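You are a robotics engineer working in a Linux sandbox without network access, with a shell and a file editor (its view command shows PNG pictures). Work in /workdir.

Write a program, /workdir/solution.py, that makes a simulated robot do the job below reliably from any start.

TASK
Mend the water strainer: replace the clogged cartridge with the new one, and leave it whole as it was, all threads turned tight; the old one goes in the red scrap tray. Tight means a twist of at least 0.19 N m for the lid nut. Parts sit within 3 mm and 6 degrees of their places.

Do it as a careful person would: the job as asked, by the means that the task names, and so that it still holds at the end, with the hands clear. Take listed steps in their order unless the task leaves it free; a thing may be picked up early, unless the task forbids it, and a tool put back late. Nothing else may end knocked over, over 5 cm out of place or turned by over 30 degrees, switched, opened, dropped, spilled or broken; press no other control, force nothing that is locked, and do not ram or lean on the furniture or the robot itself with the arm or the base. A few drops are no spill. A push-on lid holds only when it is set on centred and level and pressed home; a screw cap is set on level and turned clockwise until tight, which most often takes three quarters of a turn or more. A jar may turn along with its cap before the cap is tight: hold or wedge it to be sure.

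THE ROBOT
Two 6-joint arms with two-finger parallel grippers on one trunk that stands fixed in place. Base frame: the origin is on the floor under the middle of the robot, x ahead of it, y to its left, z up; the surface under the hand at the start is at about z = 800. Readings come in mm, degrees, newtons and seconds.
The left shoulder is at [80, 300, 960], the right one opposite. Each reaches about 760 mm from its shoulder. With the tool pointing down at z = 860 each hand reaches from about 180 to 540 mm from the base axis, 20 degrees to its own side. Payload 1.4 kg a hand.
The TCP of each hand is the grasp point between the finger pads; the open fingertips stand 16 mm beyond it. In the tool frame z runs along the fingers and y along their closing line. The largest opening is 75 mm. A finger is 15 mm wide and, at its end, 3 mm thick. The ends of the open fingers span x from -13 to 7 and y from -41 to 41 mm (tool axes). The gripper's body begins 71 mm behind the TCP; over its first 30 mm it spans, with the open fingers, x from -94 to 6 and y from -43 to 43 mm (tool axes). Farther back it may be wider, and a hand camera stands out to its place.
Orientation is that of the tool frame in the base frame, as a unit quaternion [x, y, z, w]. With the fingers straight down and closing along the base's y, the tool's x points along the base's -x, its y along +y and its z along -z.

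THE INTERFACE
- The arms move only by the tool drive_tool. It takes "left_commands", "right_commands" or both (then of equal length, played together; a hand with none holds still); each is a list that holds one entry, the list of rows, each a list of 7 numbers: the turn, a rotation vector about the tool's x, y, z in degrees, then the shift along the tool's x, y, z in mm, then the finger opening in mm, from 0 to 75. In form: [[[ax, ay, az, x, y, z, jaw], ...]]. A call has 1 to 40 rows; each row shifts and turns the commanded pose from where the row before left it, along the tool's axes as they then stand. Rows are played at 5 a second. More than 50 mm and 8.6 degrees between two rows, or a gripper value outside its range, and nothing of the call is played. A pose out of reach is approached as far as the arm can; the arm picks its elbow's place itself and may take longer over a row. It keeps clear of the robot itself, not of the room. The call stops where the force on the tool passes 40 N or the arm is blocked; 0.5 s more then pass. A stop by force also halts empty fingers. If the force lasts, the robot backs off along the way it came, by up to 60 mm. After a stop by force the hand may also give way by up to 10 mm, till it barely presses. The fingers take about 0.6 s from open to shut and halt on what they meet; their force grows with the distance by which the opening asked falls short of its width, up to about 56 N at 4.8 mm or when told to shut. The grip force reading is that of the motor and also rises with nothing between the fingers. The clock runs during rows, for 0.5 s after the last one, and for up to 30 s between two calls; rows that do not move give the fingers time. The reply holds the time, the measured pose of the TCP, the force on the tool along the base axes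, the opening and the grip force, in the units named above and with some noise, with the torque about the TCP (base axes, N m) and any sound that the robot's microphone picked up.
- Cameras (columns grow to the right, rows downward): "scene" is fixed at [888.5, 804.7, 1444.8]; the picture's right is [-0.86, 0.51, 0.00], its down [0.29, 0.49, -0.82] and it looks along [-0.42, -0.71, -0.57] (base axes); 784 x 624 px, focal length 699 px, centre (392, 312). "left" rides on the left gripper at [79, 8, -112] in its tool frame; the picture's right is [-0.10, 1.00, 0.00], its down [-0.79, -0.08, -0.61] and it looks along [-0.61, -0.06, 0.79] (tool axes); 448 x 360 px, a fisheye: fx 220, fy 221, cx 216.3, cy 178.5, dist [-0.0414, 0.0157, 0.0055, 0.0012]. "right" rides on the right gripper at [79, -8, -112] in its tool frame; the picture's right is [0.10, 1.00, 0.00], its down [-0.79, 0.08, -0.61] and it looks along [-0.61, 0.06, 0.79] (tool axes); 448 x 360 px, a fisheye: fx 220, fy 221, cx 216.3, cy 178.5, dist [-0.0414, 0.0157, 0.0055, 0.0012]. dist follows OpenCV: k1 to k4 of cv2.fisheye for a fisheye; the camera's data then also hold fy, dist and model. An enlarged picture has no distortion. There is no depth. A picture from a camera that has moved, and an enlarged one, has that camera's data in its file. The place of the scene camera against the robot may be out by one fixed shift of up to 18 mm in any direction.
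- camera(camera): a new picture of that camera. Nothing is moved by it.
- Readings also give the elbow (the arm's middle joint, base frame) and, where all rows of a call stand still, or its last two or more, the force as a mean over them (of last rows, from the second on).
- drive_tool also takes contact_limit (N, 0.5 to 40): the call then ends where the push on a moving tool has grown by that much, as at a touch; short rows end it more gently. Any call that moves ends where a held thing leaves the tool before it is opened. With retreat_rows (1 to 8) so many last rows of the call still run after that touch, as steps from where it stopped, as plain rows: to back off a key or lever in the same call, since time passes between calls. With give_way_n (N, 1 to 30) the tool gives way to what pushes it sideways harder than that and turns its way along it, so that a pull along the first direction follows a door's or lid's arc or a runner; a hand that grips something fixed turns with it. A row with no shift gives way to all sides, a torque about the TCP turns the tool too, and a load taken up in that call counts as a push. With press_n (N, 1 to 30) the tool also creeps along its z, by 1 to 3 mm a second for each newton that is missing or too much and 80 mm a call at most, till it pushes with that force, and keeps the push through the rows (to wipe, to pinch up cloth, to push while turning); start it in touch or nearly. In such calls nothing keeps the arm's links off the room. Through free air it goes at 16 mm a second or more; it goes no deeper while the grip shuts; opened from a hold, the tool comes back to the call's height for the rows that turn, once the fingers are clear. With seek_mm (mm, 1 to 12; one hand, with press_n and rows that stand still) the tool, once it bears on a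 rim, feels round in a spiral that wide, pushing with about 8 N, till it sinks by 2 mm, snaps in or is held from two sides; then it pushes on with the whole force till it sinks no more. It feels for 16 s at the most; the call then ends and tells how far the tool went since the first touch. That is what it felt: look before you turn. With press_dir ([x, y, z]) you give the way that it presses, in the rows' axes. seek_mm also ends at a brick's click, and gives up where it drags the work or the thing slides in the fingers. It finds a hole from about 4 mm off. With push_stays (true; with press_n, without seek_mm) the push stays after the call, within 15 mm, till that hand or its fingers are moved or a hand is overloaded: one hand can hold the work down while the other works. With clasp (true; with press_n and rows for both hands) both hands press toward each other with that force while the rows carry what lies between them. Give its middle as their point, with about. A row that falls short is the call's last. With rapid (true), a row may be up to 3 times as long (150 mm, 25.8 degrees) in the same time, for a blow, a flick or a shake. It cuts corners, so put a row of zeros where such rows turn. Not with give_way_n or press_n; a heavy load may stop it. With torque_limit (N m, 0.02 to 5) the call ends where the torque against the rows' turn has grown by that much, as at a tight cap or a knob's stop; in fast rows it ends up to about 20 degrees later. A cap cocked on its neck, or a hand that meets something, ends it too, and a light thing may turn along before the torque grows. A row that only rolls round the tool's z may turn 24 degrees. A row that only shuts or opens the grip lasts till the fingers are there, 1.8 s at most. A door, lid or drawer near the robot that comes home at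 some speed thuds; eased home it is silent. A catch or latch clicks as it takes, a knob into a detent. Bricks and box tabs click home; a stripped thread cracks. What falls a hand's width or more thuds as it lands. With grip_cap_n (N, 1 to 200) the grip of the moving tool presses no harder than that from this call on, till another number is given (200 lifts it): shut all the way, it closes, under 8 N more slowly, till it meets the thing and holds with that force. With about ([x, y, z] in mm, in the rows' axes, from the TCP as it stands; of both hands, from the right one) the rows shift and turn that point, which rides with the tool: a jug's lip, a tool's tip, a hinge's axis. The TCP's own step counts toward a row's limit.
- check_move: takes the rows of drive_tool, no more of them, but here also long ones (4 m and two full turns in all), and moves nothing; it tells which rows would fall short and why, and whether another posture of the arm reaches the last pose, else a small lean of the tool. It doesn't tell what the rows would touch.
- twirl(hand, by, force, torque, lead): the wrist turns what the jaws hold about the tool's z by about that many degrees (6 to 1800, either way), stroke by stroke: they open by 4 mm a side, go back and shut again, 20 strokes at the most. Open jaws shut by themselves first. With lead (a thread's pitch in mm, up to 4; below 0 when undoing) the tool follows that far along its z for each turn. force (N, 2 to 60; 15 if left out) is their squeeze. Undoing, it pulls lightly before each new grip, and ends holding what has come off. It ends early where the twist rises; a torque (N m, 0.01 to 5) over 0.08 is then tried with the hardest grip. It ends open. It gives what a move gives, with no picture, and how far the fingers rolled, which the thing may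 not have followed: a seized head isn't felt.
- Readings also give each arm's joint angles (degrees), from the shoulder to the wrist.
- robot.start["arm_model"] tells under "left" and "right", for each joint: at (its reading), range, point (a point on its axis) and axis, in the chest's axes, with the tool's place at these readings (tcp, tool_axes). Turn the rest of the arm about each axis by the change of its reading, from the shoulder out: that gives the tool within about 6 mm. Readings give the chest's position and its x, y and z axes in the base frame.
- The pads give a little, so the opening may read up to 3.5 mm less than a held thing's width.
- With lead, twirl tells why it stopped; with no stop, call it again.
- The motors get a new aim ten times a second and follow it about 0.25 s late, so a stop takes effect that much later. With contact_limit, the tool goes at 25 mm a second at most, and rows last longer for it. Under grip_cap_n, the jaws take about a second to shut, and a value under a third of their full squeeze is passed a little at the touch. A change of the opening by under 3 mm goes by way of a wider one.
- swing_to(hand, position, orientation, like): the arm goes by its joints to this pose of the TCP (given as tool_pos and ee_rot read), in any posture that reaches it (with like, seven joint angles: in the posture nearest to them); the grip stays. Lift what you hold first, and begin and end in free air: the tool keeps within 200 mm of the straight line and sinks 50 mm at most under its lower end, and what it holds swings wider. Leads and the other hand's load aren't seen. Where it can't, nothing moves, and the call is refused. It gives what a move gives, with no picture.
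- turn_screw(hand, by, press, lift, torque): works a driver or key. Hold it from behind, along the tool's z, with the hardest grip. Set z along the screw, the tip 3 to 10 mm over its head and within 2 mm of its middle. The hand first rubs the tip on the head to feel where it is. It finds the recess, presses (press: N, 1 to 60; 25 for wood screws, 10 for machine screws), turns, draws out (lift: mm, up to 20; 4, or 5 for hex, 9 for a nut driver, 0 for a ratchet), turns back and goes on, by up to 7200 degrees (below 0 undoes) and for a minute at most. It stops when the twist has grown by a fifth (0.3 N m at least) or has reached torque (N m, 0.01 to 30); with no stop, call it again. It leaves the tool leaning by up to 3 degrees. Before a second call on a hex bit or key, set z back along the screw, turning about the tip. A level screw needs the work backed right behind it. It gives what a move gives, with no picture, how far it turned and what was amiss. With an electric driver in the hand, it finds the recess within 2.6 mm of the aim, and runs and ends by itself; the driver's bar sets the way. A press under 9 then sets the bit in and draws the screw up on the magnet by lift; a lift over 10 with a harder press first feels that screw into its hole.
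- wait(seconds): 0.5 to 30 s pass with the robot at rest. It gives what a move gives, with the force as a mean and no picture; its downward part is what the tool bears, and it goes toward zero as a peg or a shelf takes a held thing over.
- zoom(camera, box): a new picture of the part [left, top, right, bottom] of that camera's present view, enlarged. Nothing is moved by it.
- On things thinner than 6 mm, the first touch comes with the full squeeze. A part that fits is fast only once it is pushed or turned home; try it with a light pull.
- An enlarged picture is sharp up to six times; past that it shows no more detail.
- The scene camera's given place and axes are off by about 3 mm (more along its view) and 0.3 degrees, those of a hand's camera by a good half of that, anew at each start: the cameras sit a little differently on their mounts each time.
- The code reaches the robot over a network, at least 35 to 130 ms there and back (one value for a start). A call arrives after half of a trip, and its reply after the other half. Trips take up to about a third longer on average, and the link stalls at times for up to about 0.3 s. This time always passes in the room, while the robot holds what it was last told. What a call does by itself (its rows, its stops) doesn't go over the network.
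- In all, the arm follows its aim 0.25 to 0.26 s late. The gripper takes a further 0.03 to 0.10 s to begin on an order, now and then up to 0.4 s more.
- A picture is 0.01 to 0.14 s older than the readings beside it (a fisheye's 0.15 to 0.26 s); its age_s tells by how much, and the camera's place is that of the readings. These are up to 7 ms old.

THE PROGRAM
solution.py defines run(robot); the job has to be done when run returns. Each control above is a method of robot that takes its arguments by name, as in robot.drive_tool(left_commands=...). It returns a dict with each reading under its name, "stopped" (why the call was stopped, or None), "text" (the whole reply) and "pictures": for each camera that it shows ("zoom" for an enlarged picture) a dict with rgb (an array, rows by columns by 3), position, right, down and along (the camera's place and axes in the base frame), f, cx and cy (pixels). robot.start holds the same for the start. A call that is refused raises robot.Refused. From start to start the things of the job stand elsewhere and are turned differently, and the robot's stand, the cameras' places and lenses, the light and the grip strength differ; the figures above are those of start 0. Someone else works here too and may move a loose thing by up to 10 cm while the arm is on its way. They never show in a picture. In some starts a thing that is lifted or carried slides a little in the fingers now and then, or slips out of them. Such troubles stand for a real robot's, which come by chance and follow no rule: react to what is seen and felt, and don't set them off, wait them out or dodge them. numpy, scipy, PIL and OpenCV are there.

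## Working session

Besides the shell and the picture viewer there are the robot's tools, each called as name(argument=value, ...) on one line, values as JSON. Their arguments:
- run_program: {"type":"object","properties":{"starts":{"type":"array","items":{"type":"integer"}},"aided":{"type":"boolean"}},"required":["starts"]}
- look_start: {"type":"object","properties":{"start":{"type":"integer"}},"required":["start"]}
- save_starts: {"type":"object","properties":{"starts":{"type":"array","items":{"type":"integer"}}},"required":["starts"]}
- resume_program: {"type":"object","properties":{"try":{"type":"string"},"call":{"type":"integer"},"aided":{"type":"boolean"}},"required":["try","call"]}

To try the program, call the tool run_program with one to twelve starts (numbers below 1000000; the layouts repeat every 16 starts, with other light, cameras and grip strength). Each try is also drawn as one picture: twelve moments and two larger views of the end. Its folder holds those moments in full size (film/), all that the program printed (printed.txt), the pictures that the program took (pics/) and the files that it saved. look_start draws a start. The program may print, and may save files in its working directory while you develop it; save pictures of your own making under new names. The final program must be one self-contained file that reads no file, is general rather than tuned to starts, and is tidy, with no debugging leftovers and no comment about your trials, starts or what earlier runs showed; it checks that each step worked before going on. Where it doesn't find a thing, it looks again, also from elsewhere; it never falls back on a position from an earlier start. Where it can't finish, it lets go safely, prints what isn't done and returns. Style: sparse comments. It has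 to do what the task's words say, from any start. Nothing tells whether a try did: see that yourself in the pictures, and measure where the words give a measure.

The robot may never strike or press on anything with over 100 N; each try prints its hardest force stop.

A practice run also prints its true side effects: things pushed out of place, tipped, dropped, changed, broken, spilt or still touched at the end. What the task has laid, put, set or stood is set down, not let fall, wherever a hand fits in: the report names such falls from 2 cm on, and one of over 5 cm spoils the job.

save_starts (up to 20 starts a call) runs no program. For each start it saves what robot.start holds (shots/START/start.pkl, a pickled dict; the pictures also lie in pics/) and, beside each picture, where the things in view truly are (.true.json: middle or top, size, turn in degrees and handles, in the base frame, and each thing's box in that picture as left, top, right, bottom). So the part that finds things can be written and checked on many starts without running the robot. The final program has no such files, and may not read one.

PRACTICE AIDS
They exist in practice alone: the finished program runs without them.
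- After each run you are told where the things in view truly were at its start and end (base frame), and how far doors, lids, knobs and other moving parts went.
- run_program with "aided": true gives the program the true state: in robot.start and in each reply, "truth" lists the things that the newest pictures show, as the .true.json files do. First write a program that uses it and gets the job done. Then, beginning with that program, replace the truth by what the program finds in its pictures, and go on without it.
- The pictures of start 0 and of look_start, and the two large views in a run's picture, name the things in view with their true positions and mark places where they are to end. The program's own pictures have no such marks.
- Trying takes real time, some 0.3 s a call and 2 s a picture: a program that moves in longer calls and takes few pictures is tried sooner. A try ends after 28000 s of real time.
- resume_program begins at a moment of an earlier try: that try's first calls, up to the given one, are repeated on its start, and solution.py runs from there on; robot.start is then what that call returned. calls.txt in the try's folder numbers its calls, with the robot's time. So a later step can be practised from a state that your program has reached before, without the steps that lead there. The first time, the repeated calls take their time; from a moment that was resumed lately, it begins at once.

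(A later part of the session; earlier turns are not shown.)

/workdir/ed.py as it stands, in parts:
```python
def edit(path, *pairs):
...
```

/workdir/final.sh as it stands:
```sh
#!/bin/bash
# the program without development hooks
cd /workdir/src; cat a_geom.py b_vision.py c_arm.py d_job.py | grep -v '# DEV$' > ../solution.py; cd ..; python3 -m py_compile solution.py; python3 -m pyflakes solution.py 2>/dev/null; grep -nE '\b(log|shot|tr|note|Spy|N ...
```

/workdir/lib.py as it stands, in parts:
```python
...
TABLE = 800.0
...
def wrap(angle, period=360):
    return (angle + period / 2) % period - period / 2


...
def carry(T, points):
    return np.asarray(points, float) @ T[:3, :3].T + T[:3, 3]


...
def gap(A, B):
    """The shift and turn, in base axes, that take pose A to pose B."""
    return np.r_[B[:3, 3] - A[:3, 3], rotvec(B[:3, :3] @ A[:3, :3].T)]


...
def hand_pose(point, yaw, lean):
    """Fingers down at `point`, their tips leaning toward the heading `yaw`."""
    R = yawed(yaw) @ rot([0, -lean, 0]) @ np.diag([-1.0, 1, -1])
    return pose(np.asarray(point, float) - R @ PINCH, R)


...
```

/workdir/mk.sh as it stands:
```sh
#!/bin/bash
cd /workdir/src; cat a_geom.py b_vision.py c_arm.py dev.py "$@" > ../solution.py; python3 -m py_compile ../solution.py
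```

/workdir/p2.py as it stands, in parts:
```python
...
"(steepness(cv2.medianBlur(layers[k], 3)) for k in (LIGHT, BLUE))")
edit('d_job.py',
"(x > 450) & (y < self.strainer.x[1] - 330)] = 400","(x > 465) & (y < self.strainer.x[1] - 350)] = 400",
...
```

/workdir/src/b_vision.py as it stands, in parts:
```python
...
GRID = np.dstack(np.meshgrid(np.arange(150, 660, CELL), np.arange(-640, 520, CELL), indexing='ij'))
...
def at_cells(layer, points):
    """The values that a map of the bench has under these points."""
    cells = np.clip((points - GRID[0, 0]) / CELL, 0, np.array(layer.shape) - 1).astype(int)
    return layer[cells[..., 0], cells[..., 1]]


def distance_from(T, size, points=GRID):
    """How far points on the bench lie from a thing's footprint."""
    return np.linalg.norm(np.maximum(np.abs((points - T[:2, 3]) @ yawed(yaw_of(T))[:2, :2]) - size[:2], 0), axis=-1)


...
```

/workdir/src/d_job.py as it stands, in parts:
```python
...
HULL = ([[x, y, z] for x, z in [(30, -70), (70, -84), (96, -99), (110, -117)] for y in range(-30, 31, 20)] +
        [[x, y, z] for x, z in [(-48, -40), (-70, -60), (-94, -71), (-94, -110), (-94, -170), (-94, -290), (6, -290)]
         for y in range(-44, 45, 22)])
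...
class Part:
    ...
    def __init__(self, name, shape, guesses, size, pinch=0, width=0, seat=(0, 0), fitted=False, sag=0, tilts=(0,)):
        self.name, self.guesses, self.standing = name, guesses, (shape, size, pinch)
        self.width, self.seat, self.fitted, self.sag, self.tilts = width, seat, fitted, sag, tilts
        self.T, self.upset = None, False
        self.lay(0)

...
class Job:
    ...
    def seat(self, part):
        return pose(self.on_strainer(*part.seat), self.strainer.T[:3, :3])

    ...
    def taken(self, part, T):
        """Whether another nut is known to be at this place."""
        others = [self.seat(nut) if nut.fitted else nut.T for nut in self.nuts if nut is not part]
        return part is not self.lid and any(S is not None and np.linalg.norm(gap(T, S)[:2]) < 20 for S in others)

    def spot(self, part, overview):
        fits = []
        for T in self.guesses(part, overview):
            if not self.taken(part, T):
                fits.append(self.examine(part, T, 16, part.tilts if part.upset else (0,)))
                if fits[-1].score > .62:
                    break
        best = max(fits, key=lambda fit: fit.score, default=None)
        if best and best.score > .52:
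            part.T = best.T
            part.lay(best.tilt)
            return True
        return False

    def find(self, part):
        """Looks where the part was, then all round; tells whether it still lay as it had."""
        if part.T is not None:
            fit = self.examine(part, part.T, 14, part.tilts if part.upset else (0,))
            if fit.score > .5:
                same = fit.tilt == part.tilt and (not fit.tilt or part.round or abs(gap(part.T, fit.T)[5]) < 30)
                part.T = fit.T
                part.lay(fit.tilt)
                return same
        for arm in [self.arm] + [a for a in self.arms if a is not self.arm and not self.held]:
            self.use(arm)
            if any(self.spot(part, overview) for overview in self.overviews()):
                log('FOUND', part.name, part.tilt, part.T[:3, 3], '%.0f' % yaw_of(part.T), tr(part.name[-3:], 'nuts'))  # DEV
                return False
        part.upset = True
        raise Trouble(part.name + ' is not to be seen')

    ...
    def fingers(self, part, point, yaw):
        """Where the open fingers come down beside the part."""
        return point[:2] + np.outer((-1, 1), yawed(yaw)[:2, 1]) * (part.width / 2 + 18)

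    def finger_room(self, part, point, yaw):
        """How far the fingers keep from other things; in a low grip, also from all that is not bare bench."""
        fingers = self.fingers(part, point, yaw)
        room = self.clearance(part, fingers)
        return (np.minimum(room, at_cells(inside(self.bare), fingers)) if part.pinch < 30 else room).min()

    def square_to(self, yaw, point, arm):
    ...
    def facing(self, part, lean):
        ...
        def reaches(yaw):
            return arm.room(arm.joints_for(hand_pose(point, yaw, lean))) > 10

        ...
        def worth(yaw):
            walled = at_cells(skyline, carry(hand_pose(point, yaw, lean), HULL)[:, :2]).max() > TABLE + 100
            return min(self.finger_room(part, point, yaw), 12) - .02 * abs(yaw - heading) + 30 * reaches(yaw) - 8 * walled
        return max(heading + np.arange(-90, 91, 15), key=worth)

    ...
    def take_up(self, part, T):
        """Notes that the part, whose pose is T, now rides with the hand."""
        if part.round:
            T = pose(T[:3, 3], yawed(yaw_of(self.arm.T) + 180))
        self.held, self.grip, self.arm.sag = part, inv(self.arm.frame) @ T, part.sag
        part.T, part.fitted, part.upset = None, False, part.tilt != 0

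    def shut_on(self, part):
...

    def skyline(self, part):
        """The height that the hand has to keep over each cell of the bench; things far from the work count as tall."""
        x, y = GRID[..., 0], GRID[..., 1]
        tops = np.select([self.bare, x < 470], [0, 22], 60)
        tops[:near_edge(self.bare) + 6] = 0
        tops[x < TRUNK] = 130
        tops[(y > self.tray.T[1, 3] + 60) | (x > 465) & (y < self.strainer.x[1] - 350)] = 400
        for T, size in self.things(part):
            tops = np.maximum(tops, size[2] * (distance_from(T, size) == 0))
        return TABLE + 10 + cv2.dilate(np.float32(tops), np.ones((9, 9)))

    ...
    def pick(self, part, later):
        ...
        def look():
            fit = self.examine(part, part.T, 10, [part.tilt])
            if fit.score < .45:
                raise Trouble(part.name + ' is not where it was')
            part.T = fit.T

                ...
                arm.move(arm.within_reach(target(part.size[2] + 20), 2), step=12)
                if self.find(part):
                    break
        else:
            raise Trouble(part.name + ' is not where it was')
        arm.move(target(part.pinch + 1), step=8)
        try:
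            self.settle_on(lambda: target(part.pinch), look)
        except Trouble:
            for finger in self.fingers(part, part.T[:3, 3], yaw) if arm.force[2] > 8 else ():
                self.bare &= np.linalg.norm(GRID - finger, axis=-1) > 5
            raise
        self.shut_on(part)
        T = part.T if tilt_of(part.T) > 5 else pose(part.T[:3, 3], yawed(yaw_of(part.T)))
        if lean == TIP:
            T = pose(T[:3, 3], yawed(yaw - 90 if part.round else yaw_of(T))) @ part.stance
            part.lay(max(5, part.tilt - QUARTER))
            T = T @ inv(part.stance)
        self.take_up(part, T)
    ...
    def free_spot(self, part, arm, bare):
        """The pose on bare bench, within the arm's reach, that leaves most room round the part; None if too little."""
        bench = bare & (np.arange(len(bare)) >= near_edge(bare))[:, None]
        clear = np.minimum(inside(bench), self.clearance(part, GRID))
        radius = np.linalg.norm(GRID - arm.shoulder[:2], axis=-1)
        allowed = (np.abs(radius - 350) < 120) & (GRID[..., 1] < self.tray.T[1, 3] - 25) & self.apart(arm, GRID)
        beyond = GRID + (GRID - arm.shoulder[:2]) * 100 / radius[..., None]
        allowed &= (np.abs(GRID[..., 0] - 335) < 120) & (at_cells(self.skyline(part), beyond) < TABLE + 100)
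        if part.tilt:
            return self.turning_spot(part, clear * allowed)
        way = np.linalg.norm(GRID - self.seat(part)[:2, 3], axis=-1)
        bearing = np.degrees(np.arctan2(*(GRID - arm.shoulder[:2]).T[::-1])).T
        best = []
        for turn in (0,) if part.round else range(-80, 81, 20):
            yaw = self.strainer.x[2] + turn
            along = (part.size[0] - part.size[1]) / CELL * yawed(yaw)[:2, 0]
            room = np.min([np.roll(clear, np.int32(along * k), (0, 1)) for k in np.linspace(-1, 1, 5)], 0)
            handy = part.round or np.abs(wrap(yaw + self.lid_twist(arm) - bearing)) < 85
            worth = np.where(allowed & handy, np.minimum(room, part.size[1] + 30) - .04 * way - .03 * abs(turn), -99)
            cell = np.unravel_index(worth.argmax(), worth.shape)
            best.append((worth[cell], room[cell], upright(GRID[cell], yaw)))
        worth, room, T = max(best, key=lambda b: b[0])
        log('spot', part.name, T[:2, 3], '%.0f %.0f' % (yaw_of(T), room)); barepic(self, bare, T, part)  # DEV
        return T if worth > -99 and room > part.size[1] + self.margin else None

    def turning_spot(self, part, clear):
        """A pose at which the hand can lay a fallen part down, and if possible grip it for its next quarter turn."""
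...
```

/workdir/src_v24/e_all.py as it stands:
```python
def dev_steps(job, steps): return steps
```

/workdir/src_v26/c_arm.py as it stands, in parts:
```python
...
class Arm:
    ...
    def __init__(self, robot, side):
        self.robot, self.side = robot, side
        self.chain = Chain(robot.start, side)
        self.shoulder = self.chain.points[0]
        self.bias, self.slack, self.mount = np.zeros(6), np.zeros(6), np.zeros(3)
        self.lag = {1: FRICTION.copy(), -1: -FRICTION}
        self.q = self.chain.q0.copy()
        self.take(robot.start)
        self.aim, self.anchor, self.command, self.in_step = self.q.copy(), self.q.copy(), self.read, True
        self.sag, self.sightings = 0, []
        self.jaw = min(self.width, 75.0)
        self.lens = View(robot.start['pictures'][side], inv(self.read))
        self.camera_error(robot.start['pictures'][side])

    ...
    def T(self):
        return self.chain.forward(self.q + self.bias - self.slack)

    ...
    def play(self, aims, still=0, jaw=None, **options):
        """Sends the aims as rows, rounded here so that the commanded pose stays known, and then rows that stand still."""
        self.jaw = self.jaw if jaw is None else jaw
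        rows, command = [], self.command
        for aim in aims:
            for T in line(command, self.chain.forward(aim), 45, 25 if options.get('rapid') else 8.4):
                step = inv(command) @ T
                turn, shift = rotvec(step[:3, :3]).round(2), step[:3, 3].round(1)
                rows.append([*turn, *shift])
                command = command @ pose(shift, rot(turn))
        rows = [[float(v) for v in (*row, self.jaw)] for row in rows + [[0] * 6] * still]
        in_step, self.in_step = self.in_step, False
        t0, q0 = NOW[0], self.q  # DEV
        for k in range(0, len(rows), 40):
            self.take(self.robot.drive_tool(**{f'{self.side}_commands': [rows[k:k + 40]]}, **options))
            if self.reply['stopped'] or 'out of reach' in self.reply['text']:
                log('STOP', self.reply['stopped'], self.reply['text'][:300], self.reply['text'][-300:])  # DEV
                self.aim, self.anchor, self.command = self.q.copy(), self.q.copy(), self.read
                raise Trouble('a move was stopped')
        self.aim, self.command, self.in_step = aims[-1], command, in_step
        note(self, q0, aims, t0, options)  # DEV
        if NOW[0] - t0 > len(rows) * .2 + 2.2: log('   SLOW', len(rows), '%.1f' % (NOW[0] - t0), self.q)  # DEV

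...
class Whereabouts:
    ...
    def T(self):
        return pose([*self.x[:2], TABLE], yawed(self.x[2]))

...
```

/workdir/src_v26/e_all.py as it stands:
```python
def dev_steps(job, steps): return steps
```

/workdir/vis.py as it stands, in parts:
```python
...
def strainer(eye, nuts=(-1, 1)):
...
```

```bash
cd /workdir; for s in 48 51 52 54 55 62; do echo "== $s"; grep -A3 "pick a nut [0-9]* 46" runs/027_start$s/out.txt | grep -v "^--" | cut -c1-100 | head -9; done
```

```text
== 48
[226|376] pick a nut 360 46 -25
[228|379]    examine a nut 360 0.56 [ 0.4  1.2  2.5 -0.4 -0.1  0. ] [ 308.6 -498.5  802.5] -39
[230|382]    examine a nut 360 0.45 [-0.1  0.6  1.3  0.1  0.2 -0. ] [ 308.5 -497.9  801.3] -39
[232|382]    examine a nut 360 0.45 [ 4.8 -8.4 -2.2 -0.8 -0.6  0. ] [ 302.3 -488.4  797.8] 0
[279|407] pick a nut 360 46 -25
[281|411]    examine a nut 360 0.53 [ 2.4 -1.1  1.7 -0.3 -0.1  0. ] [ 307.6 -498.4  801.7] 0
[283|413]    examine a nut 360 0.44 [ 0.2  0.8  0.8  0.1  0.3 -0. ] [ 307.8 -497.6  800.8] 0
[285|413]    examine a nut 360 0.47 [  6.4 -10.7  -2.7  -0.6  -0.4  -0. ] [ 301.4 -488.2  797.3] 0
[332|439] pick a nut 360 46 -25
== 51
[180|300] pick a nut 360 46 -0
[181|306]    SLOW 10 5.8 [ 23.1 -11.9 144.9   2.6  91.3  -1.9]
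[182|306]    examine a nut 360 0.84 [ 0.2 -0.3  1.   0.2 -0.4  0. ] [ 372.7 -169.7  801. ] 22
[184|308]    examine a nut 360 0.52 [-1.7 -1.2  0.9  0.2 -0.2 -0. ] [ 371.  -170.9  800.9] 22
== 52
== 54
[192|314] pick a nut 360 46 -25
[194|317]    examine a nut 360 0.62 [-1.8  2.   2.7 -0.3 -0.2  0. ] [ 353.  -392.9  802.7] -18
[196|319]    examine a nut 360 0.47 [-0.7  0.6  1.8 -0.   0.4  0. ] [ 352.3 -392.3  801.8] -18
[198|319]    examine a nut 360 0.45 [ 6.9 -3.3 -1.1 -0.4 -0.4  0. ] [ 344.4 -383.3  798.9] 0
[234|341] pick a nut 360 46 -25
[236|344]    examine a nut 360 0.60 [ 0.2  1.4  3.1 -0.3 -0.2  0. ] [ 352.5 -393.2  803.1] 0
[238|346]    examine a nut 360 0.48 [-0.7  0.5  2.  -0.1  0.5  0. ] [ 351.8 -392.7  802. ] 0
[240|346]    examine a nut 360 0.45 [ 6.8 -4.  -1.1 -0.4 -0.5  0. ] [ 344.3 -384.   798.9] 0
[276|368] pick a nut 360 46 -25
== 55
[225|340] pick a nut 360 46 0
[227|343]    examine a nut 360 0.82 [ 6.4  2.8  6.5 -0.1 -0.7  0. ] [ 396.4 -129.9  806.5] 27
[229|346]    examine a nut 360 0.57 [-0.9 -0.   3.2 -0.1 -0.2 -0. ] [ 395.5 -130.   803.2] 27
[231|348]    examine a nut 360 0.61 [ 1.2  1.4  0.1 -0.2  0.4  0. ] [ 396.7 -128.6  800.1] 27
[486|590] pick a nut 180 46 25
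[488|594]    examine a nut 180 0.69 0.44 0.79 [ 5.6  5.6  2.   0.3  0.  -0. ] [ 322.  -108.4  802. ]
[490|597]    examine a nut 180 0.69 0.31 0.72 [ 0.5 -0.6  0.8  0.6  0.1 -0. ] [ 322.6 -109.1  800.8]
[492|599]    examine a nut 180 0.72 [ 0.8 -0.  -1.6 -0.2  0.   0. ] [ 323.3 -109.1  798.4] -0
== 62
[204|347] pick a nut 360 46 0
[206|350]    examine a nut 360 0.59 [ 1.5  1.3  1.3 -0.2 -0.1  0. ] [ 363.1 -465.   801.3] -29
[208|352]    examine a nut 360 0.47 [-0.9 -1.2 -0.   0.   0.4  0. ] [ 362.2 -466.2  800. ] -29
[210|352]    examine a nut 360 0.30 [ 9.1 -3.2 -1.6 -0.2 -0.1  0. ] [ 349.1 -458.2  798.4] 0
[257|379] pick a nut 360 46 -0
[259|382]    examine a nut 360 0.58 [ 3.7 -2.1  1.3 -0.2 -0.  -0. ] [ 361.8 -465.6  801.3] 0
[261|385]    examine a nut 360 0.48 [-0.6 -0.6 -0.1  0.1  0.5 -0. ] [ 361.2 -466.2  799.9] 0
[263|385]    examine a nut 360 0.30 [ 6.9 -2.6 -1.2 -0.2 -0.2 -0. ] [ 346.9 -457.6  798.8] 0
[315|413] pick a nut 360 46 -0
```

```bash
cd /workdir; cat ed.py | head -30; python3 - <<'E'
from ed import edit
edit('c_arm.py', "self.jaw = self.jaw if jaw is None else jaw", "self.jaw = min(75, self.jaw if jaw is None else jaw)",
     "self.jaw = min(self.width, 75.0)", "self.jaw = self.width")
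edit('d_job.py',
"        self.T, self.upset = None, False\n", "        self.T, self.upset, self.barred = None, False, []\n",
"""            if not self.taken(part, T):
                fits.append""", """            if not self.taken(part, T) and not (part.upset and part is not self.tray and self.walled(T[:2, 3])):
                fits.append""",
"""    def find(self, part):
""", """    def confirms(self, part, fit, least):
        \"\"\"Whether a fit is good enough; a faint one counts if it is just where the part was seen before.\"\"\"
        return fit.score > least - .1 * (np.linalg.norm(gap(part.T, fit.T)[:3]) < 3.5)

    def find(self, part):
""",
"""            if fit.score > .5:
                same =""", """            if self.confirms(part, fit, .5):
                same =""",
"            if fit.score < .45:\n", "            if not self.confirms(part, fit, .45):\n",
"""        fingers = self.fingers(part, point, yaw)
        room =""", """        fingers = self.fingers(part, point, yaw)
        if point[2] - part.pinch > TABLE + 14:
            return min(distance_from(self.seat(p), (0, 0), fingers).min() - p.size[1] for p in (self.lid, *self.nuts))
        room =""",
"""            walled = at_cells(skyline, carry(hand_pose(point, yaw, lean), HULL)[:, :2]).max() > TABLE + 100
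            return min(self.finger_room(part, point, yaw), 12) - .02 * abs(yaw - heading) + 30 * reaches(yaw) - 8 * walled
""", """            faults = at_cells(skyline, carry(hand_pose(point, yaw, lean), HULL)[:, :2]).max() > TABLE + 100
            faults += sum(abs(wrap(yaw - barred, 180)) < 35 for barred in part.barred)
            return min(self.finger_room(part, point, yaw), 12) - .02 * abs(yaw - heading) + 30 * reaches(yaw) - 8 * faults
""",
"        part.T, part.fitted, part.upset = None, False, part.tilt != 0\n", "        part.T, part.fitted, part.upset, part.barred = None, False, part.tilt != 0, []\n",
"""    def skyline(self, part):""", """    def walled(self, points):
        \"\"\"Whether points lie among the tall things to either side of the work.\"\"\"
        x, y = points[..., 0], points[..., 1]
        return (y > self.tray.T[1, 3] + 60) | (x > 465) & (y < self.strainer.x[1] - 350)

    def skyline(self, part):""",
"""        x, y = GRID[..., 0], GRID[..., 1]
        tops = np.select""", """        x = GRID[..., 0]
        tops = np.select""",
"        tops[(y > self.tray.T[1, 3] + 60) | (x > 465) & (y < self.strainer.x[1] - 350)] = 400\n", "        tops[self.walled(GRID)] = 400\n",
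"""        except Trouble:
            for finger in""", """        except Trouble:
            part.barred.append(yaw)
            for finger in""",
"return self.turning_spot(part, clear * allowed)", "return self.turning_spot(part, clear * allowed * (GRID[..., 1] > -450))",
)
E
grep -n "faults" src/d_job.py; python3 -c "
import numpy as np
f=np.float32(3)>1; f+=sum(x for x in [np.True_,np.True_]); print(f); f=np.float32(3)>1; f+=sum(x for x in []); print(f)"
```

```text
def edit(path, *pairs):
    s = open('/workdir/src/' + path).read()
    for old, new in zip(pairs[::2], pairs[1::2]):
        if isinstance(old, tuple):
            a = s.index(old[0]); old = s[a:s.index(old[1], a + 1)] if old[1] else s[a:]
        assert s.count(old) == 1, (s.count(old), old)
        s = s.replace(old, new)
    open('/workdir/src/' + path, 'w').write(s)
395:            faults = at_cells(skyline, carry(hand_pose(point, yaw, lean), HULL)[:, :2]).max() > TABLE + 100
396:            faults += sum(abs(wrap(yaw - barred, 180)) < 35 for barred in part.barred)
397:            return min(self.finger_room(part, point, yaw), 12) - .02 * abs(yaw - heading) + 30 * reaches(yaw) - 8 * faults
3
1
```

```bash
cd /workdir; df -h /workdir | tail -1; ./mk.sh d_job.py e_all.py; (timeout 500 python3 mock.py 9 > /tmp/m9.txt 2>&1 &  SLIP=3 timeout 500 python3 mock.py 4 > /tmp/m4.txt 2>&1; wait); tail -n 4 /tmp/m9.txt /tmp/m4.txt; grep -h "TROUBLE\|LOST\|FOUND\|=====" /tmp/mock/9/out.txt /tmp/mock/4/out.txt | cut -c1-140
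```

```text
/dev/vda        252G   11G   71G  14% /
==> /tmp/m9.txt <==
A nut is down on the lid, tight at 0.37 N m.
A nut is down on the lid, tight at 0.37 N m.
The strainer is mended.
9 t 650 calls 406 leaflet 19 {-1: [np.float64(-1.0), np.float64(-28.401216982118626)], 1: [np.float64(1.0), np.float64(-28.492737450624787)]} {'lid': [0.0, 0.0, 42.0], 'old': [13.0, 0.0, 4.0], 'new': [0.0, 0.0, 8.0], 1: [56.0, 0.0, 50.0], -1: [-56.0, 0.0, 50.0]} troubles 0

==> /tmp/m4.txt <==
A nut is down on the lid, tight at 0.37 N m.
A nut is down on the lid, tight at 0.37 N m.
The strainer is mended.
4 t 650 calls 426 leaflet 99 {-1: [np.float64(-1.0), np.float64(-28.346156189108484)], 1: [np.float64(1.0), np.float64(-28.365930956840344)]} {'lid': [-0.0, 0.0, 42.0], 'old': [14.0, 1.0, 4.0], 'new': [-0.0, 0.0, 8.0], 1: [56.0, 0.0, 50.0], -1: [-56.0, 0.0, 50.0]} troubles 3
[0|0] ===== raise the hands
[2|4] ===== find the parts
[25|19] ===== take off the first nut
[83|134] ===== take off the second nut
[142|253] ===== take off the lid
[163|280] ===== scrap the old cartridge
[188|310] ===== fit the new cartridge
[214|341] ===== put the lid back
[242|376] ===== screw on the second nut
[322|511] ===== screw on the first nut
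[0|0] ===== raise the hands
[2|3] ===== find the parts
[19|18] ===== take off the first nut
[69|124] TROUBLE Trouble('a move was stopped') play:693 < drive:707 < move:719 < travel:1031 < park:1522 < take_off_nut:1732 < <lambda>:971
[69|124] LOST a nut [381.8 -43.1 878. ] 
[74|125] ===== take off the second nut
[124|230] TROUBLE Trouble('a move was stopped') play:693 < drive:707 < move:719 < travel:1031 < park:1522 < take_off_nut:1732 < <lambda>:972
[124|230] LOST a nut [341.8 -92.  876.4] 
[129|231] ===== take off the lid
[148|257] ===== scrap the old cartridge
[170|282] ===== fit the new cartridge
[193|307] ===== put the lid back
[201|316] TROUBLE Trouble('a move was stopped') play:693 < drive:707 < move:719 < rise:1016 < pick:1416 < fetch:1422 < fit_lid:1784
[201|316] LOST the lid [ 325.  -161.6  863.1] 
[260|377] ===== screw on the second nut
[340|511] ===== screw on the first nut
[344|514] FOUND a nut 0 [278.5  63.6 800.6] 0 
```

```bash
cd /workdir; ./final.sh; rm -rf src_v28; cp -r src src_v28
```

```text
 1766  9791 79736 solution.py
```

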